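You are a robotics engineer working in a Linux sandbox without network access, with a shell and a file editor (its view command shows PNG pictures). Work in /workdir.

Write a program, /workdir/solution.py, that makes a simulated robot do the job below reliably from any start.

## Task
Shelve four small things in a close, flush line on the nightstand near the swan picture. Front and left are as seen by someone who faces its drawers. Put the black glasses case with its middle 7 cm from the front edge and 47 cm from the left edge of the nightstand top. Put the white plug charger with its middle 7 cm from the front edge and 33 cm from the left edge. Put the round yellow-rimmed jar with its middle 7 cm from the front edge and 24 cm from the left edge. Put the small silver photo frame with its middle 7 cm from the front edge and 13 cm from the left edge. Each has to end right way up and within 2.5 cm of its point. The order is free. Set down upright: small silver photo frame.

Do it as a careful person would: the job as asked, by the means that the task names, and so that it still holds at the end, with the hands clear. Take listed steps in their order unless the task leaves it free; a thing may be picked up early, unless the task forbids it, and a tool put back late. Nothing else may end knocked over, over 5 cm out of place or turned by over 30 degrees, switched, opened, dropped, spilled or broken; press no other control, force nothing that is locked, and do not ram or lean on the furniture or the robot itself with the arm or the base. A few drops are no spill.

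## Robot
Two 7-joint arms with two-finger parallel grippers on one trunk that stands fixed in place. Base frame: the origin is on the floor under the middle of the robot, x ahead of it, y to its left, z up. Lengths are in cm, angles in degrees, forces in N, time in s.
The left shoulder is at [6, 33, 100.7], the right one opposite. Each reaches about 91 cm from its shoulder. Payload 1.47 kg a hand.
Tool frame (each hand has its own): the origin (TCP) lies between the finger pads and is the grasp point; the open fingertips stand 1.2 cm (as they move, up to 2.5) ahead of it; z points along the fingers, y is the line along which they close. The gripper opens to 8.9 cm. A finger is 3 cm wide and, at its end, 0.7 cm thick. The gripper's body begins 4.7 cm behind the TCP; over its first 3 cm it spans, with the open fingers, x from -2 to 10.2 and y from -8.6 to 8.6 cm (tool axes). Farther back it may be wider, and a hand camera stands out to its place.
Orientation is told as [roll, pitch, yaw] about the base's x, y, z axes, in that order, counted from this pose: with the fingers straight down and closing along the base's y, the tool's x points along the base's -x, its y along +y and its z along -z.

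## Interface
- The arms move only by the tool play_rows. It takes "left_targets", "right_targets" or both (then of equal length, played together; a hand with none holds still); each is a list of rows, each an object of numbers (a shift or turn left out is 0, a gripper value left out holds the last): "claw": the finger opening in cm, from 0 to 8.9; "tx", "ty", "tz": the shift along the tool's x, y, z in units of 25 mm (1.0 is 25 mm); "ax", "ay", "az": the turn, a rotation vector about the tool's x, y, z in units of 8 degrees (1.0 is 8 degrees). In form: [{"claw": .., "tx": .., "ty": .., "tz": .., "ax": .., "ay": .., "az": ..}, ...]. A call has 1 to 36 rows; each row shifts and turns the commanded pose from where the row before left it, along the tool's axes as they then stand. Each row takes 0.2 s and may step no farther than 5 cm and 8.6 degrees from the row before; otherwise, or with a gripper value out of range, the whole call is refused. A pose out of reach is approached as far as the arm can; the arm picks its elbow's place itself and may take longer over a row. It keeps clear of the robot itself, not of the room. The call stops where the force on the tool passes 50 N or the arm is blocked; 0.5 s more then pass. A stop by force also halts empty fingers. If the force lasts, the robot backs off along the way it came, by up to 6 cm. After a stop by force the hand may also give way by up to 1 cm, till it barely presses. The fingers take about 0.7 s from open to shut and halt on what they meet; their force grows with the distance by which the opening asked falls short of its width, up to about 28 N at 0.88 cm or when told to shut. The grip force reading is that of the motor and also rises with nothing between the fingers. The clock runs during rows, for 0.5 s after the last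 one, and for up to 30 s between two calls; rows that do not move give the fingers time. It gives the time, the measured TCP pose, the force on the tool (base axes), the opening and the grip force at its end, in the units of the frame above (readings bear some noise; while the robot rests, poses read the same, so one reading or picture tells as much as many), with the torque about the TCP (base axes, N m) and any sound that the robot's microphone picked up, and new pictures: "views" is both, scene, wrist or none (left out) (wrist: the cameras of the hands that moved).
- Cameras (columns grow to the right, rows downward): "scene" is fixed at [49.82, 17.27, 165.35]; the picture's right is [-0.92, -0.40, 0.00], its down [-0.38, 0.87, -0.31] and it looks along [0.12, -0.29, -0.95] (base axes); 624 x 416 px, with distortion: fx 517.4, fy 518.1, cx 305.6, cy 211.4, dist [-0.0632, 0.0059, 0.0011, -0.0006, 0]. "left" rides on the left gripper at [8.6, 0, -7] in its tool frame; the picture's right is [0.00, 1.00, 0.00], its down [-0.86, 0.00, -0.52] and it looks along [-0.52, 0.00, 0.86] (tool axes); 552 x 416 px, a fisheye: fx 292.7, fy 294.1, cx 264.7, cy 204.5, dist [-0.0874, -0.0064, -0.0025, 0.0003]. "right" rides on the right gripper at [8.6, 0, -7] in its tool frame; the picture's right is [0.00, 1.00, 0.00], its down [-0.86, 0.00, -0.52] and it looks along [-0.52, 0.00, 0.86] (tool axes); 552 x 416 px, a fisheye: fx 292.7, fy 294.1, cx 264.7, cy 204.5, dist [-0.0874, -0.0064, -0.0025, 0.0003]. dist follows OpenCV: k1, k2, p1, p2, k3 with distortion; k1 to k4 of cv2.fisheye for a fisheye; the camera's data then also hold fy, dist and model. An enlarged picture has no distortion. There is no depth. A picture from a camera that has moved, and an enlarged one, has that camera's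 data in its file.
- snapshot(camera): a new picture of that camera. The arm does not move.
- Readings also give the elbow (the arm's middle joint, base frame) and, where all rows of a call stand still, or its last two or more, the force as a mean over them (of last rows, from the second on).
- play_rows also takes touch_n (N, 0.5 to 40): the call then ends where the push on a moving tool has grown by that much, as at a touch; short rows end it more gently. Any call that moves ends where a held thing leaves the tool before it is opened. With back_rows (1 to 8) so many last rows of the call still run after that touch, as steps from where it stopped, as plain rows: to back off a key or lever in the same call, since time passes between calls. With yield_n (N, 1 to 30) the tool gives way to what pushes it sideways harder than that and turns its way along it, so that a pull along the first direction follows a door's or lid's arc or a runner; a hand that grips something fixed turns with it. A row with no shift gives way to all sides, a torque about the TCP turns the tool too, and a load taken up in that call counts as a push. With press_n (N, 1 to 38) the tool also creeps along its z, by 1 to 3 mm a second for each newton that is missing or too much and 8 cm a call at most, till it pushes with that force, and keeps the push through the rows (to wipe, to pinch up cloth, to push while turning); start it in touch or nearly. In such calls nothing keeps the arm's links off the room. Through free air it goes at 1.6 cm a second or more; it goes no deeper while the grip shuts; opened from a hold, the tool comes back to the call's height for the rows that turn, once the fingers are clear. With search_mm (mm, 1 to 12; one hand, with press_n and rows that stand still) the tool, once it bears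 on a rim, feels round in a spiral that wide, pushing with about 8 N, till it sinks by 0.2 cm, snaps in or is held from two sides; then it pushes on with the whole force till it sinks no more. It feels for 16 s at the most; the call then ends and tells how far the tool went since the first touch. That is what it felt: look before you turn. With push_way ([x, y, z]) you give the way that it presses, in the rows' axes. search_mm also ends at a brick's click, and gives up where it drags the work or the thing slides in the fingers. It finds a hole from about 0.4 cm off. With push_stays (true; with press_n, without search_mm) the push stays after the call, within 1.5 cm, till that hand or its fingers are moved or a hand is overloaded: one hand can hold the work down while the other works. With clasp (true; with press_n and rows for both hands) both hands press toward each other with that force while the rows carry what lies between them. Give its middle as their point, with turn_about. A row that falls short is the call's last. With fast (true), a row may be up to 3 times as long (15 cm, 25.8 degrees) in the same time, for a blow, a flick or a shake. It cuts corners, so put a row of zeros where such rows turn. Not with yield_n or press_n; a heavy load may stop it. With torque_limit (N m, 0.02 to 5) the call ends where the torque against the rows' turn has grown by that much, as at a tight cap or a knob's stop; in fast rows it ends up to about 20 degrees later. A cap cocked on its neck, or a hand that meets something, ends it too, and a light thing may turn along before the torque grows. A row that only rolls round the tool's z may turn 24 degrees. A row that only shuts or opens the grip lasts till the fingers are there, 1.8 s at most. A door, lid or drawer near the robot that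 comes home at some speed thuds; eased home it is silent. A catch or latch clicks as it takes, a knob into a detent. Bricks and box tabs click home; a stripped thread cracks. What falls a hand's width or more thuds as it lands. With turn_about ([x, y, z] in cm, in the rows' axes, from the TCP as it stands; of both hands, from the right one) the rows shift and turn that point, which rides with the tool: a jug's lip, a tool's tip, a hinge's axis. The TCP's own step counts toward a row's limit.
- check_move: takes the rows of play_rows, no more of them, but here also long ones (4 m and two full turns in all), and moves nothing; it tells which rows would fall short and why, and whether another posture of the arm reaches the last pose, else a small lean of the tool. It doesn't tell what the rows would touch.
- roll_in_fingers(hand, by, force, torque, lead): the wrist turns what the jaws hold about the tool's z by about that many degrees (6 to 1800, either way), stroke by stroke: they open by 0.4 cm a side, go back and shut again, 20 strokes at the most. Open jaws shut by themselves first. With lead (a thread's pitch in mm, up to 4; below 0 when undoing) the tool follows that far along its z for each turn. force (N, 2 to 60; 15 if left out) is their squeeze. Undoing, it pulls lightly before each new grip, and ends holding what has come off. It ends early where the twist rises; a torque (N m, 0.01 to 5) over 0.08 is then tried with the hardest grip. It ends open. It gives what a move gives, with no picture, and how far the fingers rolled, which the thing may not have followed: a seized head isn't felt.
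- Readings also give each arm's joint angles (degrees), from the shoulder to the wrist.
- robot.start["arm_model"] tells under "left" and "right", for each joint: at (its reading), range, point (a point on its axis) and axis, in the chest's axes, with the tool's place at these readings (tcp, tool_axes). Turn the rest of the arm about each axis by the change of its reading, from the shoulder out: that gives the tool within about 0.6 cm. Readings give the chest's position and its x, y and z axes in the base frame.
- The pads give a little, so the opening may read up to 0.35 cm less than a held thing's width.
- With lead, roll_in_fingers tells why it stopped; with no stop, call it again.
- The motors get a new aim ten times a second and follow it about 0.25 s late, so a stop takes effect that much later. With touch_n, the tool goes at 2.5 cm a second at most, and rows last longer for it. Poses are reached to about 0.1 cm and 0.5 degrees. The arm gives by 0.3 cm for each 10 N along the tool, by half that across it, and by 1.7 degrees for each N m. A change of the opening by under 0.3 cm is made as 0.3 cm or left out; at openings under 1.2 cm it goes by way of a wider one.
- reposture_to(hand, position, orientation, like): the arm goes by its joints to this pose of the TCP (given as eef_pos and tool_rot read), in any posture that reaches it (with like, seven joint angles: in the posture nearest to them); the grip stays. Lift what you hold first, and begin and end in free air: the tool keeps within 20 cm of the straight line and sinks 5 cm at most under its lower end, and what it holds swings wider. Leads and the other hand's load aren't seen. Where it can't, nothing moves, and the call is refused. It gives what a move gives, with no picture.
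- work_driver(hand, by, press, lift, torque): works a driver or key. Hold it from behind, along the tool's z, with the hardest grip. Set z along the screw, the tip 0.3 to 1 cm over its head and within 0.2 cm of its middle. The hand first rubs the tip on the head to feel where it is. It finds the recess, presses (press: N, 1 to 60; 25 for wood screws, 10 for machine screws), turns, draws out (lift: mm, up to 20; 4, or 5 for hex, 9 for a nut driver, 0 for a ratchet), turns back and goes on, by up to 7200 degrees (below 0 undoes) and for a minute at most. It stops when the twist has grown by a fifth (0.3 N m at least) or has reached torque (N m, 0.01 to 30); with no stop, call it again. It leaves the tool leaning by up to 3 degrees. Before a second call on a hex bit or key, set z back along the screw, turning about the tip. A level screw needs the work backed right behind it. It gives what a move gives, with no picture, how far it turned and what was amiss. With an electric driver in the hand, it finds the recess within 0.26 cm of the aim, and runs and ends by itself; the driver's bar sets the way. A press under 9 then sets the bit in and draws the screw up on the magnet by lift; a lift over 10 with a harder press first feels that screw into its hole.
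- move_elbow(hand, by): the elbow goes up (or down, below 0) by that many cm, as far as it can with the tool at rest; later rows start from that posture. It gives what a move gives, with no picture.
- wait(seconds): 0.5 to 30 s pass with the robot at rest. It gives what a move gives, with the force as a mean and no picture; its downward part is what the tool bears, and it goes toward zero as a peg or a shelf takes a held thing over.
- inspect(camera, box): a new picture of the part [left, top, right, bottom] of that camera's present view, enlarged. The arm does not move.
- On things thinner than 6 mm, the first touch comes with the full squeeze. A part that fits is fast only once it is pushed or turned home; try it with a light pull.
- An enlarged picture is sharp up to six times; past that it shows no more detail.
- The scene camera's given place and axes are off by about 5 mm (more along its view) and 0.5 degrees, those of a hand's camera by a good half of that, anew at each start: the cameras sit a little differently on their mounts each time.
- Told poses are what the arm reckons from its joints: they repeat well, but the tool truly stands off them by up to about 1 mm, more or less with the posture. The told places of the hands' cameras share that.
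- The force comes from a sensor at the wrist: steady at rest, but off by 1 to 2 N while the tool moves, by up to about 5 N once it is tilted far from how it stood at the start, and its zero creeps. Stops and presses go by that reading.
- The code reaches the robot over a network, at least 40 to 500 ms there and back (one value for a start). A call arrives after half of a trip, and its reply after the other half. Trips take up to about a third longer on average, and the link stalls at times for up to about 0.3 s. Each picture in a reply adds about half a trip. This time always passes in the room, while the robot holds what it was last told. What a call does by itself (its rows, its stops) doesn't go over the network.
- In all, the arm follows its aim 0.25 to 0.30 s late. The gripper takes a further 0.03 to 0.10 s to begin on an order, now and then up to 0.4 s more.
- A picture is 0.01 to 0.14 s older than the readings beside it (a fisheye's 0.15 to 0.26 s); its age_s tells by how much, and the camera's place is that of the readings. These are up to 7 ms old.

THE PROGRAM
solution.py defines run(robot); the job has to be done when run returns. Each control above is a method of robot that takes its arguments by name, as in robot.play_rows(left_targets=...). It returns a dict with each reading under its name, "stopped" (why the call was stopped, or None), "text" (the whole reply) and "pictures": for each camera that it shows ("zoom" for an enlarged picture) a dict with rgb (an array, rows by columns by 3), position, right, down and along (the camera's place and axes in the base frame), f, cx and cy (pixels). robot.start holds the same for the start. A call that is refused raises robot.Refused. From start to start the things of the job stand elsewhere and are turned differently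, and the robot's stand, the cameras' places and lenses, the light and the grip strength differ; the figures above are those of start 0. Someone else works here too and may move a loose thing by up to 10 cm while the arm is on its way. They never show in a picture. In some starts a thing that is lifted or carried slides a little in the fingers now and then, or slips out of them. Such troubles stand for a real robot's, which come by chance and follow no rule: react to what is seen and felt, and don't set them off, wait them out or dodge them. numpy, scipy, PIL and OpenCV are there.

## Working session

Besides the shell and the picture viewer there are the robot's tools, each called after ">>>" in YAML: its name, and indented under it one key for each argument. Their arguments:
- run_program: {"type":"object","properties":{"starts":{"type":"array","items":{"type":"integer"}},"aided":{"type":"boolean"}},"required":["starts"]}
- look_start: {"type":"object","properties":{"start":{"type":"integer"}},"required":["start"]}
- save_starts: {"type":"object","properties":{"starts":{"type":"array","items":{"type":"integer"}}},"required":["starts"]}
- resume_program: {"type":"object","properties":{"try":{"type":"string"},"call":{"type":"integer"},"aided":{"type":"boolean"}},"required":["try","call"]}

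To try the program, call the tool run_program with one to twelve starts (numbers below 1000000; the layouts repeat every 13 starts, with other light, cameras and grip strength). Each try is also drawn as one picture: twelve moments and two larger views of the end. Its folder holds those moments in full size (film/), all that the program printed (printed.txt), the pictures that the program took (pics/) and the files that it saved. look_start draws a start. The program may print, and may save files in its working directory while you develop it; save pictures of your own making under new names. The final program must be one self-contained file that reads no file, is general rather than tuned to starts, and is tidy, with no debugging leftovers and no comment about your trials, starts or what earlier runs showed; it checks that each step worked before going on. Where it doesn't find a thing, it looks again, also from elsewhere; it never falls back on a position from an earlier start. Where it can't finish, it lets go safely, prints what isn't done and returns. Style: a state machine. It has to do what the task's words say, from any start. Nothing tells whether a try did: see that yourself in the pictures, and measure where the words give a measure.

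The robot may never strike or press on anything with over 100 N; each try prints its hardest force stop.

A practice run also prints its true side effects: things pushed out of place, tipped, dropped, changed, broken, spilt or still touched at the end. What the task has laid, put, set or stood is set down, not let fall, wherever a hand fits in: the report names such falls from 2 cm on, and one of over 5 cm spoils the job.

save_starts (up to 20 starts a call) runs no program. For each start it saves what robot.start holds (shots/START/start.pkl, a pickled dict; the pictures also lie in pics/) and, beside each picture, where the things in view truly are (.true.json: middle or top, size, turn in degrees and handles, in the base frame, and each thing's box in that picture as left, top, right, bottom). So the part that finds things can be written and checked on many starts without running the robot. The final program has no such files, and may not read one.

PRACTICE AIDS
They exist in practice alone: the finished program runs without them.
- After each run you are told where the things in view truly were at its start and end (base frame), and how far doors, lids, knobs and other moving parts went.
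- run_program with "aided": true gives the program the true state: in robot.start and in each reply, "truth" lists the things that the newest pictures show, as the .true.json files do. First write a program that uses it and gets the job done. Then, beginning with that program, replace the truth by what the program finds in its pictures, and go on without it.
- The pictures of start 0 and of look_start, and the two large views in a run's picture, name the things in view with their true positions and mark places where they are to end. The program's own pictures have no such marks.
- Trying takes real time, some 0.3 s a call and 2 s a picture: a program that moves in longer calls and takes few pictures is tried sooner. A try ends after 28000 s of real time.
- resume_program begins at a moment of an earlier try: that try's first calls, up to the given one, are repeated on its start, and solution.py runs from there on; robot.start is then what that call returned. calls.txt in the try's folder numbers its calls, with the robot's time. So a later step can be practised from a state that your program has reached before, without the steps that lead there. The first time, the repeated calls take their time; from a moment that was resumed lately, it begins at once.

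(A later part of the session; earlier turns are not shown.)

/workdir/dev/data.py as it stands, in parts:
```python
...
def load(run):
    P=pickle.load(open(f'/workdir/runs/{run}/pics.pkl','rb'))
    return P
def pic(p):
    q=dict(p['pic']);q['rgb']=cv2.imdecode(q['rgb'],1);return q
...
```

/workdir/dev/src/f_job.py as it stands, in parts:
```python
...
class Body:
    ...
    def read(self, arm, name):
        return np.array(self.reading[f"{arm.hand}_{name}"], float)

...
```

```bash
cd /workdir/dev; cat src/e_plan.py src/f_job.py
```

```text
# ------------------------------------------------------------------ planning

STANDOFF = 8.0                               # of the hand before and after a hold
LEAST_ROOM = 0.25                            # between a hand and anything else
CARRY_HEIGHTS = (2.5, 4.3, 7.0, 10.0, 13.5)  # low first, so that a slip does little harm
STEEPEST_LEAN = 62.0


@dataclass
class Move:
    """One thing picked up and set down by one hand."""
    thing: Thing
    arm: Arm
    grip: np.ndarray     # the tool's pose in the thing's frame
    width: float
    opening: float
    pick: np.ndarray     # stance
    place: np.ndarray    # stance
    target: np.ndarray   # the thing's pose at the end
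    cost: float
    way: list = None     # stances from the pick to over the place

    def balls(self):
        """The hand and what it holds."""
        load = carry(np.linalg.inv(self.grip), self.thing.balls[:, :3])
        return np.r_[hand_balls(self.width), np.c_[load, self.thing.balls[:, 3]]]


def cheapest(costs):
    """The indices of the finite costs, cheapest first."""
    return np.argsort(costs, kind="stable")[:np.isfinite(costs).sum()]


def release_opening(width):
    return np.minimum(width + 2.6, FULLY_OPEN)


def grips_on(thing, pose):
    """Ways to take the thing that suit it both as it lies and right way up.

    Gives columns: the tool's pose in the thing's frame once it is held, the same before the
    fingers close, the width, the opening and the cost."""
    found = []
    swings = np.arange(-180, 180, 10.0)
    for hold, side in itertools.product(thing.holds, (1, -1)):
        across, spot = side * np.array(hold.across, float), np.array(hold.spot, float)
        down = unit(across * across[2] - [0, 0, 1])
        along = rotation(np.outer(swings, across)) @ down
        turns = np.stack([np.cross(across, along), across + 0 * along, along], -1)
        depths = np.full(len(swings), hold.depth)
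        for lying in (pose, thing.resting(0, 0, np.eye(3))):
            x, y, z = (lying[:3, :3] @ turns)[:, 2].T
            spare = (carry(lying, spot[None])[0, 2] - TOP_HEIGHT - 0.55
                     - 1.5 * np.abs(x) - (FULLY_OPEN / 2 + 0.7) * np.abs(y))
            steep = -z > np.cos(np.radians(STEEPEST_LEAN))
            depths = np.where(steep, np.minimum(depths, spare / np.maximum(-z, 0.1)), -np.inf)
        for turn, depth in zip(turns[depths > -0.7], depths[depths > -0.7]):
            grip = pose_of(spot + turn[:, 2] * (depth - fingertip(hold.width)), turn)
            for opening, shift, twist, cost in hold.entries:
                twisted = rotation(pose[2, :3] * twist)
                entry = pose_of(spot - twisted @ spot + across * shift, twisted) @ grip
                found.append((grip, entry, hold.width, opening,
                              hold.cost + cost + 0.8 * (hold.depth - depth)))
    return [np.array(column) for column in zip(*found)]


def lane_cost(stances, opening, width, room, thing):
    """The cost of the hand's going straight in or out at these stances."""
    poses = stance_pose(np.stack([backed(stances, d) for d in np.linspace(0, STANDOFF, 6)]))
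    others = room.obstacles(but=thing)
    least = np.minimum(riding_gap(poses, hand_balls(opening), others).min(0),
                       riding_gap(poses[0], hand_balls(width), others))
    over_top = riding_gap(poses[0], hand_balls(width)[..., -len(PALM_BALLS):, :], room.top())
    return (penalty(least, LEAST_ROOM, 2.5, 8) + penalty(over_top, 0.7, 2, 2)
            + (lean_of(poses[0]) / 35) ** 2)


def find_route(arm, joints, start, end, room, balls):
    """The cheapest free path between two stances: (cost, stances, posture at the end)."""
    obstacles = room.obstacles() + room.top()
    height = max(start[2], end[2], TOP_HEIGHT + 21)
    best = (np.inf, None, None)
    for winding in (0, -360, 360):
        goal = end + np.eye(6)[3] * (start[3] + wrap(end[3] - start[3]) - end[3] + winding)
        if abs(goal[3] - start[3]) > 350 or np.isfinite(best[0]):
            continue
        high = [raised(start, height - start[2]), raised(goal, height - goal[2])]
        front = [np.r_[min(stance[0], arm.park[0] + 10), stance[1:]] for stance in high]
        turned = np.r_[high[0][:3], goal[3:]]
        for extra, vias in enumerate(([], high[1:], high, [high[0], turned, high[1]],
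                                      [high[0], front[1], high[1]], [high[0], front[0], high[1]])):
            path = path_through([start, *vias, goal])
            least = riding_gap(stance_pose(path), balls, obstacles)
            ends = min(least[0], least[-1])
            cost = 0.3 * extra + penalty(least.min(), min(1.0, ends - 0.1), 5, 10)
            if cost < best[0]:
                strain, posture = arm.trace(joints, path, obstacles)
                if cost + strain < best[0]:
                    best = (cost + strain, [*vias, goal], posture)
    return best


def find_way(move, joints, pick, room):
    """A low, free way for the held thing: (cost, stances, posture at the place)."""
    arm, place, balls = move.arm, move.place, move.balls()
    middle, obstacles = np.linalg.inv(move.grip)[:3, 3], room.obstacles(but=move.thing)
    fronts, lefts = np.meshgrid(np.arange(4.0, 34, 3), np.arange(5.0, 58, 4))
    spots = room.spot(fronts.ravel(), lefts.ravel())[:, :2]
    ends = carry(stance_pose([pick, place]), middle[None])[:, 0, :2]
    spots = np.r_[ends, ends.mean(0)[None], spots]
    lengths = np.linalg.norm(spots[:, None] - ends, axis=-1).sum(-1)
    order = np.argsort(lengths, kind="stable")[:70]
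    spots, lengths = spots[order], lengths[order]
    start_room = riding_gap(stance_pose([pick, place]), balls, obstacles).min()
    ample, least = 2.0, min(0.8, start_room - 0.1)
    best = (np.inf, None, None)
    for height in CARRY_HEIGHTS:
        lift_cost = 0.25 * height + 4 * (height > 5)
        first, last = raised(pick, height), raised(place, height)
        ways = []
        for shares in ((0.5, 0.5), (0, 1), (0, 0), (1, 1)):
            vias = np.tile([first + share * (last - first) for share in shares], (len(spots), 1, 1))
            vias[..., :2] += spots[:, None] - carry(stance_pose(vias), middle[None])[..., 0, :2]
            ways.append(np.concatenate([np.tile([pick, first], (len(spots), 1, 1)), vias,
                                        np.tile([last, place], (len(spots), 1, 1))], 1))
        ways = np.concatenate(ways)
        costs = lift_cost + np.tile(lengths - lengths[0], 4) / 15
        for count in (1, 6):
            ways, costs = ways[costs < best[0]], costs[costs < best[0]]
            samples = np.linspace(ways[:, 1:4], ways[:, 2:5], count + 1, axis=1)[:, 1:]
            gaps = riding_gap(stance_pose(samples), balls, obstacles).min((1, 2), initial=99)
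            rough = costs + penalty(gaps, least, ample, 5)
            ways, costs = ways[rough < best[0]], costs[rough < best[0]]
            rough = rough[rough < best[0]]
        for index in np.argsort(rough, kind="stable")[:6]:
            if rough[index] >= best[0]:
                break
            path = path_through(ways[index], step=1.0, turn=4.0)
            gaps = riding_gap(stance_pose(path), balls, obstacles)
            aloft = path[:, 2] >= min(first[2], last[2]) - 0.01
            cost = costs[index] + penalty(gaps[aloft].min(), least, ample, 5)
            if cost < best[0] and gaps.min() > min(LEAST_ROOM, least):
                strain, posture = arm.trace(joints, path_through(ways[index]), obstacles)
                if cost + strain / 2 < best[0]:
                    best = (cost + strain / 2, list(ways[index][:-1]), posture)
    return best


def pair_options(thing, targets, target_costs, room, arm):
    """Promising pairs of a grip and a target for one arm, as moves that lack their way."""
    pose, others = room.poses[thing.name], room.obstacles(but=thing)
    columns = grips_on(thing, pose)
    if not columns:
        return []
    grips, entries, widths, openings, costs = columns
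    picks = arm.wound(stance_of(pose @ entries))
    itself = [(block, 0.0) for block in thing.blocks]
    costs = (costs + lane_cost(picks, openings, widths, room, thing)
             + penalty(riding_gap(entries, hand_balls(openings), itself), 0.1, 0.2, 0)
             + penalty(riding_gap(entries, PALM_BALLS, itself), 0.5, 1.5, 2))
    costs = arm.add_reach_cost(costs, picks, others)
    best_entries = {}
    for index in cheapest(costs):
        best_entries.setdefault(grips[index].tobytes(), index)
    chosen = np.array(list(best_entries.values())[:max(12, 1200 // len(targets))], int)
    g, t = (a.ravel() for a in np.meshgrid(chosen, np.arange(len(targets))))
    if not len(g):
        return []
    places = arm.wound(stance_of(targets[t] @ grips[g]))
    totals = (costs[g] + target_costs[t] + np.abs(places[:, 3] - picks[g, 3]) / 120
              + lane_cost(places, release_opening(widths[g]), widths[g], room, thing))
    totals = arm.add_reach_cost(totals, places, others)
    options, uses = [], collections.Counter()
    for k in cheapest(totals):
        uses[g[k]] += 1
        if uses[g[k]] <= 3 and len(options) < 15:
            options.append(Move(thing, arm, grips[g[k]], widths[g[k]], openings[g[k]],
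                                picks[g[k]], places[k], targets[t[k]], totals[k]))
    return options


def complete(move, room, joints, stance):
    """Gives the move its way, if the arm can do all of it from that posture."""
    arm, others = move.arm, room.obstacles(but=move.thing)
    hover = backed(move.pick, STANDOFF)
    _, route, joints = find_route(arm, joints, stance, hover, room, hand_balls(move.opening))
    if route is None:
        return False
    strain, joints = arm.trace(joints, path_through([hover, move.pick]), others)
    if not np.isfinite(strain):
        return False
    cost, move.way, joints = find_way(move, joints, move.pick, room)
    if move.way is None:
        return False
    move.cost += cost
    exit_path = path_through([move.place, backed(move.place, STANDOFF)])
    return np.isfinite(arm.trace(joints, exit_path, others)[0])


def plan_move(thing, targets, target_costs, room, starts):
    """The cheapest move of the thing to one of the target poses, or None.

    `starts` maps each arm that may do it to its (joint angles, stance)."""
    room_there = riding_gap(targets, thing.balls, room.obstacles(but=thing))
    target_costs = target_costs + penalty(room_there, 0.5, 1.5, 3)
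    free = np.isfinite(target_costs)
    if not free.any():
        return None
    options = [move for arm in starts
               for move in pair_options(thing, targets[free], target_costs[free], room, arm)]
    best = None
    for tried, move in enumerate(sorted(options, key=lambda option: option.cost)):
        if best and (tried > 7 or move.cost + 1.5 > best.cost):
            break
        if complete(move, room, *starts[move.arm]) and (not best or move.cost < best.cost):
            best = move
    return best


def goal_poses(thing, room):
    yaws, costs = np.transpose(thing.facings)
    x, y, _ = room.spot(*thing.point)
    return thing.resting(x, y, about(2, yaws + yaw_of(room.corner))), costs


def parking_poses(thing, room):
    """Upright poses in the middle of the top, clear of the line."""
    fronts, lefts, yaws = (a.ravel() for a in np.meshgrid(
        (15.0, 19.0), np.arange(6.0, 38, 6), np.arange(0.0, 360, 45)))
    fronts, lefts = np.r_[fronts, 7, 7], np.r_[lefts, 62, 62]
    spots = room.spot(fronts, lefts)
    poses = thing.resting(spots[:, 0], spots[:, 1], about(2, np.r_[yaws, 90, -90] + yaw_of(room.corner)))
    line = [obstacle for other in JOB if other is not thing
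            for obstacle in other.obstacles(goal_poses(other, room)[0][0])]
    costs = penalty(riding_gap(poses, thing.balls, line), 1.5, 5, 3) + (fronts - 7) / 4
    return poses, costs + np.abs(lefts - 26) / 15


def after(room, move):
    return Room(room.corner, {**room.poses, move.thing.name: move.target})


def plan_order(waiting, room, starts):
    """The cheapest run of moves that gets the most things straight to their points."""
    runs = {frozenset(): (0.0, [], room)}
    for _ in waiting:
        longer = {}
        for done, (cost, moves, state) in sorted(runs.items(), key=lambda run: run[1][0])[:3]:
            for thing in waiting:
                if thing.name in done:
                    continue
                move = plan_move(thing, *goal_poses(thing, state), state, starts)
                key = done | {thing.name}
                if move and (key not in longer or cost + move.cost < longer[key][0]):
                    longer[key] = (cost + move.cost, moves + [move], after(state, move))
        if not longer:
            break
        runs = longer
    return min(runs.values(), key=lambda run: run[0])[1]


def plan_parking(waiting, room, starts):
    """A move to a free spot, if possible one after which a thing can go to its point."""
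    fallback = None
    for thing in list(waiting) + [other for other in JOB if other not in waiting]:
        if thing.name not in room.poses:
            continue
        targets, costs = parking_poses(thing, room)
        for _ in range(3):
            move = plan_move(thing, targets, costs, room, starts)
            if not move:
                break
            state = after(room, move)
            if any(plan_move(other, *goal_poses(other, state), state, starts) for other in waiting):
                return move
            fallback = fallback or (move if thing in waiting else None)
            costs = costs + 10 * (np.abs(targets - move.target)[:, :2, :2].max((1, 2)) < 0.1)
    return fallback


# ----------------------------------------------------------------- the robot

STILL = [{"tx": 0.0}] * 2


class Body:
    """Readings, motions and pictures, in the terms of the planner."""

    def __init__(self, robot):
        self.robot, self.reading = robot, robot.start
        self.arms = [Arm(hand, robot.start) for hand in HANDS]

    def read(self, arm, name):
        return np.array(self.reading[f"{arm.hand}_{name}"], float)

    def pose(self, arm):
        turn = Rotation.from_euler("xyz", self.read(arm, "tool_rot"), degrees=True).as_matrix()
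        return pose_of(self.read(arm, "eef_pos"), turn @ FINGERS_DOWN)

    def stance(self, arm, near=None):
        stance = stance_of(self.pose(arm))
        if near is not None:
            stance[3] = near[3] + wrap(stance[3] - near[3])
        return stance

    def posture(self, arm):
        return self.read(arm, "joint angles"), self.stance(arm)

    def play(self, arm, rows, **guards):
        """Plays rows; tells why they were stopped, or None."""
        for first in range(0, len(rows), 36):
            self.reading = self.robot.play_rows(
                **{f"{arm.hand}_targets": rows[first:first + 36]}, **guards)
            if self.reading["stopped"]:
                return self.reading["stopped"]
        return None

    def go(self, arm, stances, step=3.0, turn=7.0, **guards):
        """Goes through the stances, of which the first is about the present one."""
        poses = stance_pose(path_through([self.stance(arm, stances[0]), *stances[1:]], step, turn))
        rows = []
        for change in np.linalg.inv(poses[:-1]) @ poses[1:]:
            turned = Rotation.from_matrix(change[:3, :3]).as_rotvec(degrees=True)
            values = np.r_[change[:3, 3] / 2.5, turned / 8].tolist()
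            rows.append(dict(zip(("tx", "ty", "tz", "ax", "ay", "az"), values)))
        return self.play(arm, rows + STILL, **guards)

    def shift(self, arm, end, **options):
        return self.go(arm, [end, end], **options)

    def is_at(self, arm, stance, within=0.6):
        error = self.stance(arm, stance) - stance
        return np.linalg.norm(error[:3]) < within and np.linalg.norm(error[3:]) < 3

    def claw(self, arm, opening):
        if abs(self.read(arm, "grip_width") - opening) > 0.15:
            self.play(arm, [{"claw": float(opening)}])

    def travel(self, arm, end, room):
        """Takes the empty hand to a stance by a free route; tells whether it got there."""
        joints, start = self.posture(arm)
        balls = hand_balls(min(self.read(arm, "grip_width"), FULLY_OPEN))
        _, route, _ = find_route(arm, joints, start, end, room, balls)
        if route is not None:
            self.go(arm, [start, *route])
        return self.is_at(arm, end)

    def park(self, arm, room):
        if not self.is_at(arm, arm.park) and not self.travel(arm, arm.park, room):
            start = self.stance(arm)
            high = raised(start, max(0, TOP_HEIGHT + 21 - start[2]))
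            self.go(arm, [start, high, np.r_[arm.park[:3], high[3:]]])
        if np.abs(self.read(arm, "joint angles") - arm.park_joints).max() > 12:
            self.reading = self.robot.reposture_to(
                hand=arm.hand, position=arm.park[:3].tolist(), orientation=[0.0, 0.0, 180.0],
                like=arm.park_joints.tolist())
        self.claw(arm, FULLY_OPEN)

    def enlarge(self, camera, box):
        reply = self.robot.inspect(camera=camera, box=[int(round(side)) for side in box])
        return Camera(reply["pictures"]["zoom"])

    def look(self, arm, drop=0):
        """An enlarged picture of what lies ahead of the hand."""
        lens = self.robot.start["pictures"][arm.hand]
        x, y = lens["cx"], lens["cy"] + drop
        return self.enlarge(arm.hand, (x - 165, max(y - 165, 0), x + 165, y + 165))


# ------------------------------------------------------------------- the job

ON_POINT = 1.3        # a thing farther than this from its point is moved again
MOST_MOVES = 12


class Job:
    """The state machine: each state does one step, checks it and names the next state."""

    def __init__(self, robot):
        self.body = Body(robot)
        self.room = None
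        self.move = None
        self.moves_tried = 0
        self.aims = 0

    def run(self):
        state = self.locate
        while state:
            state = state()

    def note(self, text):
        print(f"{self.body.reading['time']:6.1f} s  {text}")

    def waiting(self):
        poses = self.room.poses
        return [thing for thing in JOB if thing.name in poses
                and not (is_upright(poses[thing.name]) and self.room.miss(thing) < ON_POINT)]

    def locate(self):
        self.room = find_room(self.body.robot.start["pictures"])
        for arm in self.body.arms:
            self.body.park(arm, self.room)
        return self.survey

    def survey(self):
        views = []
        for arm, from_left in zip(self.body.arms, (17, 32)):
            stance = np.r_[0, 0, 0, 180 + yaw_of(self.room.corner), 0, 14]
            stance[:3] = self.room.spot(17, from_left, 44) - stance_pose(stance)[:3, :3] @ CAMERA_SPOT
            if self.body.travel(arm, stance, self.room):
                views.append(self.body.look(arm, drop=-40))
            self.body.park(arm, self.room)
        see_room(self.room, views)
        return self.plan

    def plan(self):
        waiting = self.waiting()
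        if not waiting or self.moves_tried >= MOST_MOVES:
            return self.finish
        starts = {arm: self.body.posture(arm) for arm in self.body.arms}
        order = plan_order(waiting, self.room, starts)
        self.move = order[0] if order else plan_parking(waiting, self.room, starts)
        if not self.move:
            return self.finish
        self.targets = (goal_poses if order else parking_poses)(self.move.thing, self.room)
        self.moves_tried, self.aims = self.moves_tried + 1, 0
        self.note(f"{self.move.arm.hand} hand takes the {self.move.thing.name} "
                  + ("to its point" if order else "to a free spot"))
        return self.approach

    def approach(self):
        if not self.body.travel(self.move.arm, backed(self.move.pick, STANDOFF), self.room):
            self.note("the hand did not get over it")
            return self.withdraw
        return self.aim

    def aim(self):
        move, arm, thing = self.move, self.move.arm, self.move.thing
        self.aims += 1
        if self.aims > 4 or not see_close(self.room, thing, self.body.look(arm)):
            self.note(f"the {thing.name} is not where it was")
            return self.withdraw
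        self.move = plan_move(thing, *self.targets, self.room, {arm: self.body.posture(arm)})
        if not self.move:
            self.move = move
            self.note("no free way from here")
            return self.withdraw
        error = self.move.pick - move.pick
        if np.linalg.norm(error[:3]) > 1.5 or np.linalg.norm(wrap(error[3:])) > 12:
            return self.approach
        return self.grasp

    def grasp(self):
        body, move, arm = self.body, self.move, self.move.arm
        body.claw(arm, move.opening)
        body.shift(arm, backed(move.pick, STANDOFF), step=1.0)
        body.shift(arm, move.pick, step=0.45, touch_n=4.0)
        if not body.is_at(arm, move.pick, within=0.35):
            self.note("the hand met something on its way in")
            return self.back_out
        body.look(arm)
        body.play(arm, [{"claw": 0.0}] + STILL)
        width = body.read(arm, "grip_width")
        if abs(width - move.width) > 0.55:
            self.note(f"the fingers closed to {width:.1f} cm, not on the {move.thing.name}")
            body.claw(arm, move.opening)
            return self.back_out
        return self.transport

    def transport(self):
        body, move, arm = self.body, self.move, self.move.arm
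        body.look(arm)
        stopped = body.go(arm, move.way, step=1.2, turn=4.0)
        body.look(arm)
        if stopped or abs(body.read(arm, "grip_width") - move.width) > 0.55:
            self.note(f"the carry ended early: {stopped}")
            body.claw(arm, release_opening(move.width))
            return self.back_out
        return self.set_down

    def set_down(self):
        body, move, arm = self.body, self.move, self.move.arm
        body.shift(arm, raised(move.place, 1.2), step=0.45, touch_n=3.0)
        body.shift(arm, raised(move.place, -0.6), step=0.15, touch_n=2.5)
        body.look(arm)
        body.claw(arm, release_opening(move.width))
        self.room.poses[move.thing.name] = move.target
        return self.back_out

    def back_out(self):
        arm = self.move.arm
        self.body.shift(arm, backed(self.body.stance(arm), STANDOFF), step=1.2)
        return self.withdraw

    def withdraw(self):
        self.body.park(self.move.arm, self.room)
        return self.survey

    def finish(self):
        for thing in JOB:
            if thing.name not in self.room.poses:
                self.note(f"NOT DONE: the {thing.name} was not found")
            else:
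                done = thing not in self.waiting()
                self.note(f"{'done' if done else 'NOT DONE'}: the {thing.name} is "
                          f"{self.room.miss(thing):.1f} cm from its point")
        return None


def run(robot):
    Job(robot).run()
```

```bash
cd /workdir/dev; cat rec.py data.py ov.py t_see.py t_close.py t_scene.py; cat summ.py ev.py pv.py
```

```text
# ---- development wrapper
import pickle, sys, time as _time, inspect as _inspect
NAMES={'glasses case':CASE,'plug charger':CHARGER,'body butter jar':JAR,'small silver photo frame':FRAME,'small glass pot':POT}
class Rec:
    def __init__(s,r): s.r=r;s.start=r.start;s.Refused=r.Refused;s.n=0;s.truth={};s.last=r.start;s.take(r.start);s.pics=[]
    def take(s,rep):
        for t in rep.get('truth') or []: s.truth[t['name']]=t
    def state(s):
        for f in _inspect.stack(0):
            if isinstance(f.frame.f_locals.get('self'),Job): return f.function,f.frame.f_locals['self']
    def __getattr__(s,name):
        def call(**kw):
            rep=getattr(s.r,name)(**kw);s.n+=1;s.take(rep);st,job=s.state()
            if name in('inspect','snapshot'):
                pic=dict(list(rep['pictures'].values())[0]);pic['rgb']=cv2.imencode('.png',pic['rgb'])[1]
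                h=kw['camera'];m=job.move
                s.pics.append(dict(n=s.n,state=st,hand=h,pic=pic,truth=rep.get('truth'),all=dict(s.truth),reading={k:v for k,v in s.last.items() if k not in('pictures','truth','text','arm_model')},
                    thing=m and m.thing.name,grip=m and m.grip,poses=job.room and dict(job.room.poses),corner=job.room and job.room.corner))
                tt=[(t['name'][-7:],t['centre'],t['yaw'],t['tilt']) for t in rep.get('truth') or [] if m and NAMES.get(t['name']) is m.thing]
                print(f'      #{s.n} {st} pic {h}',tt if st!='survey' else '')
            elif 'time' in rep:
                s.last=rep;h=kw.get('hand') or ('left' if 'left_targets' in kw else 'right')
                print(f"      #{s.n} {st} {name[:4]} {h[0]} {rep['time']} {rep[h+'_eef_pos']} {rep[h+'_tool_rot']} F{rep[h+'_force']} w{rep[h+'_grip_width']} g{rep[h+'_grip_force']}",rep['stopped'] or '',*[f'{k}:{v}' for k,v in rep.items() if 'sound' in k or 'heard' in k])
            return rep
        return call
def true_poses(room,names):
    for k,th in NAMES.items():
        t=REC.truth.get(k)
        if t and th.name in names and t['tilt']<25: room.poses[th.name]=th.resting(*t['centre'][:2],about(2,t['yaw']))
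        elif t and th.name in names: room.poses.pop(th.name,None);print('FALLEN',t)
if USE_TRUTH:
    def find_room(pictures):
        x,y,_=REC.truth['left nightstand top']['top'];room=Room(pose_of((x-9,y+37,72)))
        room.poses['album']=ALBUM.resting(*room.spot(24.5,57.5)[:2],np.eye(3));true_poses(room,[t.name for t in NAMES.values()]);return room
    def see_room(room,views): true_poses(room,[t.name for t in NAMES.values()])
    def see_close(room,thing,view):
        old=room.poses[thing.name];true_poses(room,[thing.name]);return thing.name in room.poses and apart(old,room.poses[thing.name])<2
def run(robot):
    global REC
    REC=Rec(robot);sys.stdout=open('log.txt','w');t0=_time.process_time()
    pickle.dump(robot.start,open('start.pkl','wb'))
    try: Job(REC).run()
    finally:
        print('cpu',round(_time.process_time()-t0));sys.stdout.close();sys.stdout=sys.__stdout__;pickle.dump(REC.pics,open('pics.pkl','wb'))
import pickle,glob,re,cv2,numpy as np,os,sys
def runs(pat='0*'):
    return [f.split('/')[3] for f in sorted(glob.glob(f'/workdir/runs/{pat}/pics.pkl'))]
def load(run):
    P=pickle.load(open(f'/workdir/runs/{run}/pics.pkl','rb'))
    return P
def pic(p):
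    q=dict(p['pic']);q['rgb']=cv2.imdecode(q['rgb'],1);return q
def surveys(P):
    out=[]
    for a,b in zip(P,P[1:]):
        if a.get('state')=='survey' and b.get('state')=='survey' and a['hand']=='left' and b['hand']=='right': out.append((a,b))
    return out
def sheet(ims,cols,name='/workdir/dev/v.png',size=None):
    if size: ims=[cv2.resize(i,(size,int(size*i.shape[0]/i.shape[1])),interpolation=cv2.INTER_AREA) for i in ims]
    ims=[np.dstack([i]*3) if i.ndim==2 else i for i in ims]
    h=max(i.shape[0] for i in ims);w=max(i.shape[1] for i in ims);rows=(len(ims)+cols-1)//cols
    M=np.zeros((rows*h,cols*w,3),np.uint8)
    for k,i in enumerate(ims): M[k//cols*h:k//cols*h+i.shape[0],k%cols*w:k%cols*w+i.shape[1]]=i
    cv2.imwrite(name,M[:,:,::-1])
# overlay of candidate patch geometry at the true poses
import sys;sys.path.insert(0,'/workdir/dev')
from data import *
exec(''.join(open(f).read() for f in sorted(glob.glob('/workdir/dev/src/[a-d]*.py'))))
NAMES={'glasses case':CASE,'plug charger':CHARGER,'body butter jar':JAR,'small silver photo frame':FRAME,'small glass pot':POT,'pink album':ALBUM}
def truth_pose(t):
    th=NAMES[t['name']];return th.resting(*t['centre'][:2],about(2,t['yaw']+(90 if th is ALBUM else 0)))
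def draw(im,view,pose,block,sc,col=(0,255,0)):
    pts=view.project(carry(pose,block.skin()))
    if len(pts)==8:
        for i in range(8):
            for j in range(i):
                d=np.abs((block.skin()[i]-block.skin()[j])@block.pose[:3,:3])>1e-6
                if d.sum()<=1: cv2.line(im,*[tuple(np.rint(((pts[k]+.5)*sc-.5)*16).astype(int)) for k in(i,j)],col,1,cv2.LINE_AA,4)
    else: cv2.polylines(im,[np.rint(((cv2.convexHull(pts)+.5)*sc-.5)*16).astype(np.int32)],True,col,1,cv2.LINE_AA,4)
def crop(q,c3,half,blocks,size=330):
    v=View(q);c=v.project(np.array(c3)[None])[0];d=np.linalg.norm(c3-v.eye);sc=size/2/(half*v.f/d)
    im=cv2.resize((255*(q['rgb']/255)**0.6).astype(np.uint8),None,fx=sc,fy=sc,interpolation=cv2.INTER_CUBIC)
    for pose,b,*col in blocks: draw(im,v,pose,b,sc,*col)
    return cv2.getRectSubPix(im,(size,size),tuple((c*sc).tolist()))
def tool(p):
    h=p['hand'];r=p['reading'];return pose_of(r[h+'_eef_pos'],Rotation.from_euler('xyz',r[h+'_tool_rot'],degrees=True).as_matrix()@FINGERS_DOWN)
def width(p): return p['reading'][p['hand']+'_grip_width']

def calib(P):
    C={}
    for p in P:
        if p['hand'] in HANDS and p['hand'] not in C: C[p['hand']]=camera_error(View(pic(p)),tool(p),width(p))[0]
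    return C
def cpic(p,C):
    q=pic(p);q['position']=q['position']+tool(p)[:3,:3]@C[p['hand']];return q
def cview(p,C):
    return View(cpic(p,C)).covered([finger_block(width(p),s,(3.4,7.0,2.0)).moved(tool(p)) for s in(-1,1)],999.)
exec(open('/workdir/dev/ov.py').read())
import time
def one(r):
    P=load(r);out=[];C=calib(P)
    for a,b in surveys(P):
        T={**b['all']};x,y,_=T['left nightstand top']['top'];corner=pose_of((x-9,y+37,72));room=Room(corner)
        views=[cview(a,C),cview(b,C)];t0=time.time()
        c=TOP.place(corner);s=TOP.search(lattice((-8,8,1.5),(-8,8,1.5))+c[:2]+.4,views,(-8,8),1)[0]
        row={'top':(*(s.pose[:2,3]-corner[:2,3]),yaw_of(s.pose),s.score,0,0)}
        views=[v.covered([Block((10,50,100),pose_of((46.4,-45.5,49),about(1,6))).moved(s.pose)],78.) for v in views]
        for th,asp in ASPECTS.items():
            A=asp[0];g=lattice((-1,42,A.grain),(-1,68,A.grain));spots=room.spot(g[:,0],g[:,1])[:,:2]
            S=A.search(spots,views,(-15,15) if th is ALBUM else (0,180))
            name=[k for k,v in NAMES.items() if v is th][0]
            t=T.get(name) or {POT:dict(name=name,centre=room.spot(34,18.5),yaw=0,tilt=0),ALBUM:dict(name=name,centre=room.spot(24.5,57.5),yaw=-90,tilt=0)}[th]
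            tp=truth_pose(t);s=S[0]
            far=[q.score for q in S[1:] if apart(q.pose,s.pose)>2.5]
            row[th.name]=(*(s.pose[:2,3]-tp[:2,3]),0 if th in(JAR,POT) else wrap(yaw_of(s.pose)-yaw_of(tp),360 if th in(FRAME,CHARGER) else 180),s.score,max(far,default=0),min(s.lead,9))
            views=[v.covered([bl.moved(s.pose) for bl in th.blocks]) for v in views]
        out.append((r,a['n'],row,time.time()-t0))
    return out
if __name__=='__main__':
    import multiprocessing as mp
    R=[r for pat in sys.argv[1:] for r in runs(pat)]
    res=sum(mp.Pool(2).map(one,R),[]);np.set_printoptions(precision=2,suppress=True,linewidth=150)
    print(len(res),'surveys, time',np.mean([x[3] for x in res]))
    for k in res[0][2]:
        M=np.array([x[2][k] for x in res]);bad=(np.hypot(M[:,0],M[:,1])>1)|(abs(M[:,2])>8);G=M[~bad]
        print(f'{k:13s} mean',G[:,:3].mean(0),'sd',G[:,:3].std(0),'max',abs(G[:,:3]).max(0),'score min/med',np.array([G[:,3].min(),np.median(G[:,3])]),'rival max %.2f'%G[:,4].max(),'margin %.2f'%(G[:,3]-G[:,4]).min(),'lead min %.2f'%G[:,5].min())
        for i in np.flatnonzero(bad)[:8]: print('      BAD',res[i][0],res[i][1],M[i])
exec(open('/workdir/dev/ov.py').read())
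np.set_printoptions(precision=2,suppress=True,linewidth=170)
import multiprocessing as mp
def check(th,pose,view):
    A=ASPECTS[th][0];pa=Patch(th.blocks[0],different,run=5);G=A.around(A.place(pose),.55,.1);Q=A.pose(G)
    c,sh=pa.contrast(Q,view,SHARP);c=np.tanh(c);out=pa.outward.reshape(-1,5,3).mean(1)
    ev=((c-ABSENT)*sh).mean(1);k=np.argmax(ev)
    W=np.maximum(out@np.array([[1,0,0],[0,1,0],[-1,0,0],[0,-1,0]]).T,0)**2*sh[k][:,None]
    side=(c[k]@W+0.6*1)/(W.sum(0)+1)
    return (c[k]*sh[k]).sum()/max(sh[k].sum(),1),side.min(),sh[k].mean(),*(G[k]-A.place(pose))
def one(r):
    P=load(r);C=calib(P);out=[];rng=np.random.default_rng(0)
    for p in P:
        if p['state'] not in('aim','grasp'):continue
        name=[k for k,v in NAMES.items() if v.name==p['thing']][0];th=NAMES[name];t=p['all'][name];v=cview(p,C)
        v=v.covered([b.moved(p['poses'][o.name]) for o in JOB+(POT,ALBUM) if o is not th and o.name in p['poses'] for b in o.blocks])
        tp=truth_pose(t);exp=p['poses'][th.name]
        if t['tilt']>10 or apart(tp,exp)>2: out.append((th.name,p['state'],'moved',check(th,exp,v),r,p['n']));continue
        out.append((th.name,p['state'],'pos',check(th,tp,v),r,p['n']))
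        for k in range(8):
            a=rng.uniform(0,6.3);d=rng.uniform(2,7);q=pose_of(tp[:3,3]+[d*np.cos(a),d*np.sin(a),0],about(2,rng.normal()*6)@tp[:3,:3])
            out.append((th.name,p['state'],'neg',check(th,q,v),r,p['n']))
    return out
res=sum(mp.Pool(2).map(one,runs('010*')+runs('008*')),[])
for th in JOB:
  for st in('aim','grasp'):
    g=lambda k:np.array([x[3] for x in res if x[:3]==(th.name,st,k)])
    p,n=g('pos'),g('neg');print(th.name,st,'pos mean',np.sort(p[:,0])[:3],'side',np.sort(p[:,1])[:3],'shown %.2f'%p[:,2].min(),'| neg mean',np.percentile(n[:,0],[50,90,99]),'side',np.percentile(n[:,1],[50,90,99]),'err',p[:,3:].std(0))
for x in res:
    if x[2]=='moved':print(x[0],x[1],np.array(x[3]),x[4:])
exec(open('/workdir/dev/ov.py').read())
import json,time
np.set_printoptions(precision=2,suppress=True,linewidth=170)
def undist(q):
    q=dict(q);K=np.array([[q['f'],0,q['cx']],[0,q.get('fy',q['f']),q['cy']],[0,0,1]]);N=K.copy();N[1,1]=q['f']
    q['rgb']=cv2.undistort(q['rgb'],K,np.array(q['dist']),None,N);return q
items=[]
for n in range(20):
    s=pickle.load(open(f'shots/{n}/start.pkl','rb'));T={t['name']:t for c in('scene','left','right') for t in json.load(open(f'shots/{n}/pics/000_{c}.true.json'))['things']};items.append((n,s,T))
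for r in runs('010*'):
    s=pickle.load(open(f'runs/{r}/start.pkl','rb'));items.append((r[9:],s,{t['name']:t for t in s['truth']}))
ims=[]
for n,s,T in items:
    q=undist(s['pictures']['scene']);v=View(q);x,y,_=T['left nightstand top']['top'];corner=pose_of((x-9,y+37,72));room=Room(corner);t0=time.time()
    S=TOP.search(lattice((50,110,1.5),(-50,20,1.5)),[v],(-20,20),3);a=S[0]
    A=ASPECTS[ALBUM][0];g=lattice((0,40,1.2),(10,70,1.2));b=A.search(Room(a.pose).spot(g[:,0],g[:,1])[:,:2],[v],(-15,15),3)
    print(n,np.round(q['position']),a.pose[:2,3]-corner[:2,3],'%.1f'%yaw_of(a.pose),np.array([z.score for z in S]),'album',b[0].pose[:2,3]-room.spot(24.5,57.5)[:2],np.array([z.score for z in b]),'%.1fs'%(time.time()-t0))
    im=q['rgb'].copy();draw(im,v,a.pose,TOP.patches[0].block,1);draw(im,v,b[0].pose,A.patches[0].block,1);cv2.putText(im,str(n),(5,30),0,1,(0,255,0),2);ims.append(im)
sheet(ims,6,size=300)
import sys,re,glob
for d in sys.argv[1:]:
  for f in sorted(glob.glob(f'runs/{d}*/log.txt'),key=lambda f:int(re.search(r'start(\d+)',f)[1])):
    L=open(f).read().splitlines();print('==',f.split('/')[1],L[-1])
    out=[]
    for l in L:
        if re.match(r' *[\d.]+ s  ',l):
            t=l.strip();t=re.sub(r'(\w)\w+ hand takes the (\w+ )?(\w+) to its point',r'\1:\3',t);t=re.sub(r'done: the (\w+ )?(\w+) is ([\d.]+) cm.*',r'ok \2 \3',t)
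            out.append(re.sub(r'^(\d+)\.\d s  ',r'\1 ',t)[:150])
        elif 'FALLEN' in l or 'sound' in l or 'heard' in l: out.append('!!'+l.strip()[-150:])
    print('   '+' | '.join(out))
import pickle,sys,glob,re,numpy as np
# trace of true poses: prints each change of a thing's true pose by state
for f in sorted(glob.glob(f'/workdir/runs/{sys.argv[1]}*/pics.pkl'),key=lambda f:int(re.search(r'start(\d+)',f)[1])):
    P=pickle.load(open(f,'rb'));print('==',f.split('/')[3]);last={};out=[]
    for p in P:
        for t in p['truth'] or []:
            k=t['name'].split()[-1]
            if k not in('case','charger','jar','frame','pot','album','lamp'):continue
            c=np.array(t['centre']+[t['yaw']/10,t['tilt']/5])
            if k in last and np.abs(c-last[k]).max()>0.45:
                mine=p['thing'] and p['thing'].split()[-1]==k
                if not mine or p['state'] in('aim','grasp','survey') or t['tilt']>3: out.append(f"#{p['n']} {p['state'][:5]} {k}{'' if mine else '(other)'} d={np.round(c[:3]-last[k][:3],1).tolist()} dyaw={round((c[3]-last[k][3])*10)} tilt={t['tilt']}")
            last[k]=c
    print('   '+'\n   '.join(out))
import pickle,sys,cv2,numpy as np
# pv.py run n n n ...  -> dev/v.png
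P=pickle.load(open(f'/workdir/runs/{sys.argv[1]}/pics.pkl','rb'));ns=[int(a) for a in sys.argv[2:]]
ims=[]
for n in ns:
    p=[q for q in P if q['n']==n][0];im=cv2.imdecode(p['pic']['rgb'],1)[...,::-1].copy()
    im=cv2.resize(im,(int(im.shape[1]*500/im.shape[0]),500));im=(255*(im/255)**0.7).astype(np.uint8)
    cv2.putText(im,f"{n} {p['state']}",(5,18),0,0.6,(0,255,0),2);c=np.zeros((500,500,3),np.uint8);c[:,:min(500,im.shape[1])]=im[:,:500];ims.append(c)
while len(ims)%3: ims.append(0*ims[0])
cv2.imwrite('/workdir/dev/v.png',np.vstack([np.hstack(ims[i:i+3]) for i in range(0,len(ims),3)]))
```

```bash
cd /workdir; python3 dev/summ.py 010; sed -n 1,60p runs/010_start21/log.txt | cut -c1-220; grep -n -i "left the tool\|slip" runs/010_start2[134]/log.txt | cut -c1-300
```

```text
== 010_start20 cpu 37
   30 r:charger | 108 l:jar | 164 r:frame | 219 r:case | 275 ok case 0.1 | 275 ok charger 0.2 | 275 ok jar 0.0 | 275 ok frame 0.1
== 010_start21 cpu 12
   28 r:case | 85 l:charger | 104 the carry ended early: stopped in row 12 (left hand): the held thing left the tool; the commanded pose is now the measured one | 129 l:jar | 177 l:frame | 231 ok case 0.2 | 231 ok charger 0.8 | 231 ok jar 0.2 | 231 ok frame 0.8
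== 010_start23 cpu 74
   29 r:case | 100 r:charger | 125 the carry ended early: stopped in row 8 (right hand): the held thing left the tool; the commanded pose is now the measured one | 148 r:charger | 186 the carry ended early: stopped in row 7 (right hand): the held thing left the tool; the commanded pose is now the measured one | 209 r:charger | 269 l:jar | 316 r:frame | 323 the photo frame is not where it was | 342 r:frame | 393 ok case 0.2 | 393 ok charger 0.1 | 393 ok jar 0.0 | 393 ok frame 0.0
== 010_start24 cpu 35
   28 l:charger | 57 the carry ended early: stopped in row 14 (left hand): the held thing left the tool; the commanded pose is now the measured one | 81 l:charger | 137 l:jar | 190 r:frame | 246 r:case | 301 ok case 0.3 | 301 ok charger 0.0 | 301 ok jar 0.1 | 301 ok frame 0.1
== 010_start26 cpu 13
   32 r:case | 84 r:charger | 132 l:frame | 188 l:jar | 240 ok case 0.1 | 240 ok charger 0.1 | 240 ok jar 0.1 | 240 ok frame 0.3
== 010_start30 cpu 41
   28 r:case | 98 l:charger | 161 l:jar | 212 r:frame | 265 ok case 0.1 | 265 ok charger 0.1 | 265 ok jar 0.1 | 265 ok frame 0.1
== 010_start31 cpu 15
   31 r:case | 86 l:charger | 137 l:jar | 184 l:frame | 233 ok case 0.2 | 233 ok charger 0.0 | 233 ok jar 0.0 | 233 ok frame 0.1
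== 010_start35 cpu 25
   30 r:case | 49 the fingers closed to 0.0 cm, not on the glasses case | 74 r:case | 143 r:charger | 200 l:jar | 255 r:frame | 311 ok case 0.1 | 311 ok charger 0.1 | 311 ok jar 0.1 | 311 ok frame 0.0
== 010_start43 cpu 39
   30 r:case | 107 l:charger | 177 l:jar | 232 r:frame | 292 ok case 0.1 | 292 ok charger 0.1 | 292 ok jar 0.1 | 292 ok frame 0.1
== 010_start44 cpu 20
   29 r:case | 39 the glasses case is not where it was | 58 r:case | 114 l:charger | 168 l:jar | 219 l:frame | 272 ok case 0.1 | 272 ok charger 0.1 | 272 ok jar 0.1 | 272 ok frame 0.0
      #1 locate play l 6.4 [35.97, 27.96, 103.71] [0.1, -0.2, -179.8] F[0.1, -0.2, 0.1] w8.88 g0.0 
      #2 locate play r 12.8 [35.99, -27.94, 103.63] [-0.1, 0.1, 179.9] F[0.5, -0.1, 0.6] w8.88 g0.0 
      #3 locate repo r 14.3 [36.01, -27.99, 103.65] [-0.2, 0.0, 180.0] F[0.0, -0.4, 0.4] w8.88 g0.0 
      #4 survey play l 17.9 [61.34, 4.96, 107.07] [-0.5, 13.9, 179.8] F[0.2, -0.4, 0.0] w8.88 g0.0 
      #5 survey pic left 
      #6 survey play l 21.8 [36.03, 28.09, 103.52] [0.5, 0.4, 179.9] F[0.1, -0.4, 0.1] w8.88 g0.1 
      #7 survey play r 25.2 [61.35, -9.94, 107.06] [0.3, 13.6, -179.8] F[0.7, -0.3, 0.1] w8.88 g0.0 
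      #8 survey pic right 
      #9 survey play r 28.8 [35.91, -28.01, 103.57] [0.0, 0.3, -179.9] F[0.3, 0.0, -0.1] w8.88 g0.1 
  28.8 s  right hand takes the glasses case to its point
      #10 approach play r 36.6 [59.34, -15.62, 82.63] [0.2, -0.1, -179.9] F[0.2, -0.3, 0.0] w8.88 g0.0 
      #11 aim pic right [('es case', [64.1, -15.6, 74.0], 0.0, 1)]
      #12 grasp play r 38.4 [59.32, -15.63, 82.65] [-0.3, 0.0, 179.6] F[0.4, -0.4, 0.1] w8.88 g0.0 
      #13 grasp play r 43.1 [59.25, -15.6, 74.71] [0.2, -0.1, -179.9] F[0.4, -0.1, 0.6] w8.88 g0.2 
      #14 grasp pic right [('es case', [64.1, -15.6, 74.0], 0.0, 1)]
      #15 grasp play r 45.2 [59.28, -15.58, 74.78] [0.2, 0.0, -179.9] F[0.1, -0.4, 0.6] w5.88 g27.0 
      #16 transport pic right [('es case', [64.1, -15.6, 74.0], 0.0, 1)]
      #17 transport play r 53.4 [55.92, -13.62, 77.11] [0.2, 0.0, 89.9] F[0.2, -0.2, -0.8] w5.84 g26.5 
      #18 transport play r 55.7 [57.94, -20.17, 77.12] [0.1, 0.0, 90.0] F[0.1, -0.6, -1.3] w5.84 g26.0 
      #19 transport pic right [('es case', [58.0, -25.0, 76.3], -90.0, 3)]
      #20 set_down play r 57.8 [58.01, -20.18, 75.82] [0.1, 0.0, 89.9] F[0.2, -0.3, -0.8] w5.84 g26.4 
      #21 set_down play r 60.3 [58.06, -20.25, 74.81] [-0.3, 0.2, 90.0] F[0.3, 0.0, 0.4] w5.84 g26.3 stopped in row 9 (right hand): the force on the tool changed by as much as was asked; the commanded pose now lies on th
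      #22 set_down pic right [('es case', [58.1, -25.1, 74.0], -90.0, 3)]
      #23 set_down play r 61.7 [58.05, -20.25, 74.81] [-0.3, 0.2, 90.0] F[0.3, -0.1, 0.5] w8.53 g0.1 
      #24 back_out play r 64.2 [58.04, -20.24, 82.8] [-0.3, 0.1, 90.0] F[0.3, -0.4, 0.2] w8.53 g0.0 
      #25 withdraw play r 68.0 [35.96, -28.17, 103.72] [-0.4, 0.2, -179.7] F[0.2, -0.5, -0.2] w8.53 g0.0 
      #26 withdraw repo r 69.3 [36.02, -27.98, 103.68] [0.1, 0.1, 179.8] F[0.4, -0.2, 0.2] w8.53 g0.1 
      #27 withdraw play r 70.7 [36.01, -27.99, 103.68] [0.1, 0.1, 179.8] F[0.2, -0.4, 0.2] w8.88 g0.0 
      #28 survey play l 74.3 [61.3, 4.99, 107.11] [0.2, 13.8, -179.8] F[0.1, -0.6, 0.1] w8.88 g0.1 
      #29 survey pic left 
      #30 survey play l 78.1 [36.13, 28.05, 103.71] [0.0, 0.0, 179.6] F[-0.1, -0.4, 0.0] w8.88 g0.1 
      #31 survey play r 81.5 [61.29, -9.93, 107.11] [-0.3, 13.8, -179.9] F[0.0, -0.5, 0.0] w8.88 g0.1 
      #32 survey pic right 
      #33 survey play r 85.1 [35.98, -27.97, 103.69] [0.3, 0.0, -180.0] F[0.4, -0.4, 0.6] w8.88 g0.1 
  85.1 s  left hand takes the plug charger to its point
      #34 approach play l 92.0 [58.21, -1.82, 82.93] [0.3, 0.1, -89.6] F[0.0, -0.5, 0.2] w8.88 g0.0 
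      #35 aim pic left [('charger', [58.0, -3.0, 73.2], -90.0, 0)]
      #36 grasp play l 93.6 [58.2, -1.81, 82.94] [0.3, 0.1, -89.7] F[0.0, -0.4, 0.1] w6.48 g0.2 
      #37 grasp play l 94.9 [58.0, -2.11, 82.95] [-0.1, 0.2, -90.1] F[-0.2, -0.4, 0.1] w6.48 g0.1 
      #38 grasp play l 99.6 [57.99, -2.03, 75.04] [-0.2, -0.2, -89.6] F[-0.1, -0.5, 0.1] w6.48 g0.1 
      #39 grasp pic left [('charger', [58.0, -3.0, 73.2], -90.0, 0)]
      #40 grasp play l 101.7 [57.99, -2.03, 75.06] [-0.2, -0.3, -89.6] F[-0.1, -0.5, 0.2] w3.6 g27.8 
      #41 transport pic left [('charger', [57.9, -3.0, 73.2], -90.0, 0)]
      #42 transport play l 104.9 [57.95, -10.1, 77.46] [0.2, 0.2, -90.3] F[-0.2, -0.4, 0.2] w1.12 g2.5 stopped in row 12 (left hand): the held thing left the tool; the commanded pose is now the measured one
      #43 transport pic left [('charger', [58.3, -10.3, 73.2], -73.0, 0)]
 104.9 s  the carry ended early: stopped in row 12 (left hand): the held thing left the tool; the commanded pose is now the measured one
      #44 transport play l 106.8 [57.94, -10.11, 77.47] [0.2, 0.2, -90.3] F[-0.1, -0.6, 0.1] w6.2 g0.1 
      #45 back_out play l 109.2 [57.94, -10.15, 85.39] [0.2, 0.1, -90.3] F[-0.2, -0.4, 0.0] w6.2 g0.1 
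      #46 withdraw play l 113.6 [35.93, 28.06, 103.78] [0.0, -0.1, 179.9] F[-0.2, -0.5, -0.1] w6.2 g0.1 
      #47 withdraw play l 114.7 [35.93, 28.05, 103.79] [0.0, -0.1, 179.9] F[-0.2, -0.6, 0.2] w8.88 g0.1 
      #48 survey play l 118.3 [61.41, 4.92, 107.17] [-0.2, 14.3, 180.0] F[0.0, -1.0, 0.3] w8.88 g0.1 
      #49 survey pic left 
      #50 survey play l 122.2 [35.96, 27.96, 103.74] [0.0, -0.1, 179.8] F[-0.1, -0.6, 0.3] w8.88 g0.1 
      #51 survey play r 125.5 [61.34, -10.01, 107.12] [0.0, 14.0, 179.9] F[0.3, -0.3, 0.8] w8.88 g0.1 
      #52 survey pic right 
      #53 survey play r 129.2 [36.03, -28.14, 103.71] [-0.2, 0.0, -179.8] F[0.2, -0.2, -0.3] w8.88 g0.1 
 129.2 s  left hand takes the jar to its point
      #54 approach play l 135.2 [74.44, 15.21, 83.63] [0.2, 10.0, 120.4] F[0.0, -0.7, 0.6] w8.88 g0.1 
      #55 aim pic left [('ter jar', [75.0, 14.0, 74.5], -90.0, 0)]
      #56 grasp play l 137.3 [74.4, 15.03, 83.73] [0.2, 10.0, 119.9] F[0.1, -0.7, 0.6] w8.88 g0.2 
runs/010_start21/log.txt:44:      #42 transport play l 104.9 [57.95, -10.1, 77.46] [0.2, 0.2, -90.3] F[-0.2, -0.4, 0.2] w1.12 g2.5 stopped in row 12 (left hand): the held thing left the tool; the commanded pose is now the measured one
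runs/010_start21/log.txt:46: 104.9 s  the carry ended early: stopped in row 12 (left hand): the held thing left the tool; the commanded pose is now the measured one
runs/010_start23/log.txt:45:      #43 transport play r 125.6 [53.46, 1.59, 77.42] [0.3, 0.0, -90.1] F[-0.1, 0.1, 0.0] w0.0 g16.6 stopped in row 8 (right hand): the held thing left the tool; the commanded pose is now the measured one
runs/010_start23/log.txt:47: 125.6 s  the carry ended early: stopped in row 8 (right hand): the held thing left the tool; the commanded pose is now the measured one
runs/010_start23/log.txt:67:      #63 transport play r 186.8 [53.36, 2.11, 77.57] [-0.2, 0.2, 92.4] F[-0.6, -0.2, -0.5] w0.0 g15.9 stopped in row 7 (right hand): the held thing left the tool; the commanded pose is now the measured one
runs/010_start23/log.txt:69: 186.8 s  the carry ended early: stopped in row 7 (right hand): the held thing left the tool; the commanded pose is now the measured one
runs/010_start24/log.txt:19:      #18 transport play l 57.4 [57.4, -6.26, 77.44] [-0.1, 0.2, -90.0] F[0.2, -0.3, -0.3] w0.0 g21.2 stopped in row 14 (left hand): the held thing left the tool; the commanded pose is now the measured one
runs/010_start24/log.txt:21:  57.4 s  the carry ended early: stopped in row 14 (left hand): the held thing left the tool; the commanded pose is now the measured one
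```

View /workdir/start0/pics/000_scene.png

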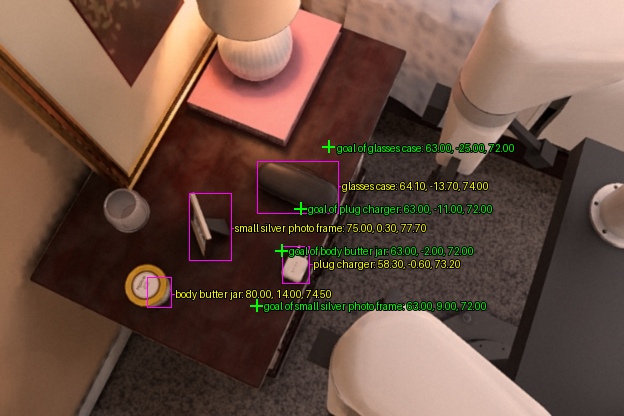

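```bash
cd /workdir; python3 dev/ev.py 010 | cut -c1-120; python3 dev/ev.py 008 | cut -c1-120; OMP_NUM_THREADS=1 python3 - <<'E'
exec(open('/workdir/dev/ov.py').read())
P=load('010_start21')
for p in P[:4]: q=pic(p);print(p['state'],q['rgb'].shape,q['f'],q['cx'],q['cy'],list(q))
E
```

```text
== 010_start20
   
== 010_start21
   #29 surve case d=[0.1, 0.1, 0.0] dyaw=0 tilt=0
   #84 trans frame d=[-16.8, 16.0, 1.7] dyaw=-77 tilt=5
   #87 set_d frame d=[0.1, -0.1, -1.4] dyaw=0 tilt=4
   #94 surve frame d=[0.1, -0.5, -0.3] dyaw=-1 tilt=0
== 010_start23
   #120 aim frame d=[-2.4, 5.4, 0.0] dyaw=-9 tilt=0
== 010_start24
   
== 010_start26
   #19 trans case d=[-1.1, -11.2, 1.3] dyaw=-88 tilt=15
== 010_start30
   
== 010_start31
   
== 010_start35
   #14 grasp case d=[8.1, -0.4, 0.0] dyaw=3 tilt=1
== 010_start43
   
== 010_start44
   #11 aim case d=[-5.0, 2.4, 0.0] dyaw=0 tilt=0
== 008_start1
   
== 008_start2
   
== 008_start3
   
== 008_start6
   #73 surve case d=[-0.2, -0.1, -0.1] dyaw=-1 tilt=0
== 008_start9
   #19 trans case d=[0.2, -12.7, 1.4] dyaw=-87 tilt=16
   #22 set_d case d=[0.1, -0.1, -0.7] dyaw=-1 tilt=10
   #29 surve case d=[-0.4, 0.0, -0.7] dyaw=1 tilt=15
   #80 aim frame d=[4.7, -5.2, -3.9] dyaw=61 tilt=102
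== 008_start12
   
survey (552, 552, 3) 289.4 275.0 365.7 ['position', 'right', 'down', 'along', 'f', 'cx', 'cy', 'age_s', 'rgb']
survey (552, 552, 3) 289.4 275.0 365.7 ['position', 'right', 'down', 'along', 'f', 'cx', 'cy', 'age_s', 'rgb']
aim (552, 552, 3) 339.3 275.1 274.5 ['position', 'right', 'down', 'along', 'f', 'cx', 'cy', 'age_s', 'rgb']
grasp (552, 552, 3) 339.3 275.1 274.5 ['position', 'right', 'down', 'along', 'f', 'cx', 'cy', 'age_s', 'rgb']
```

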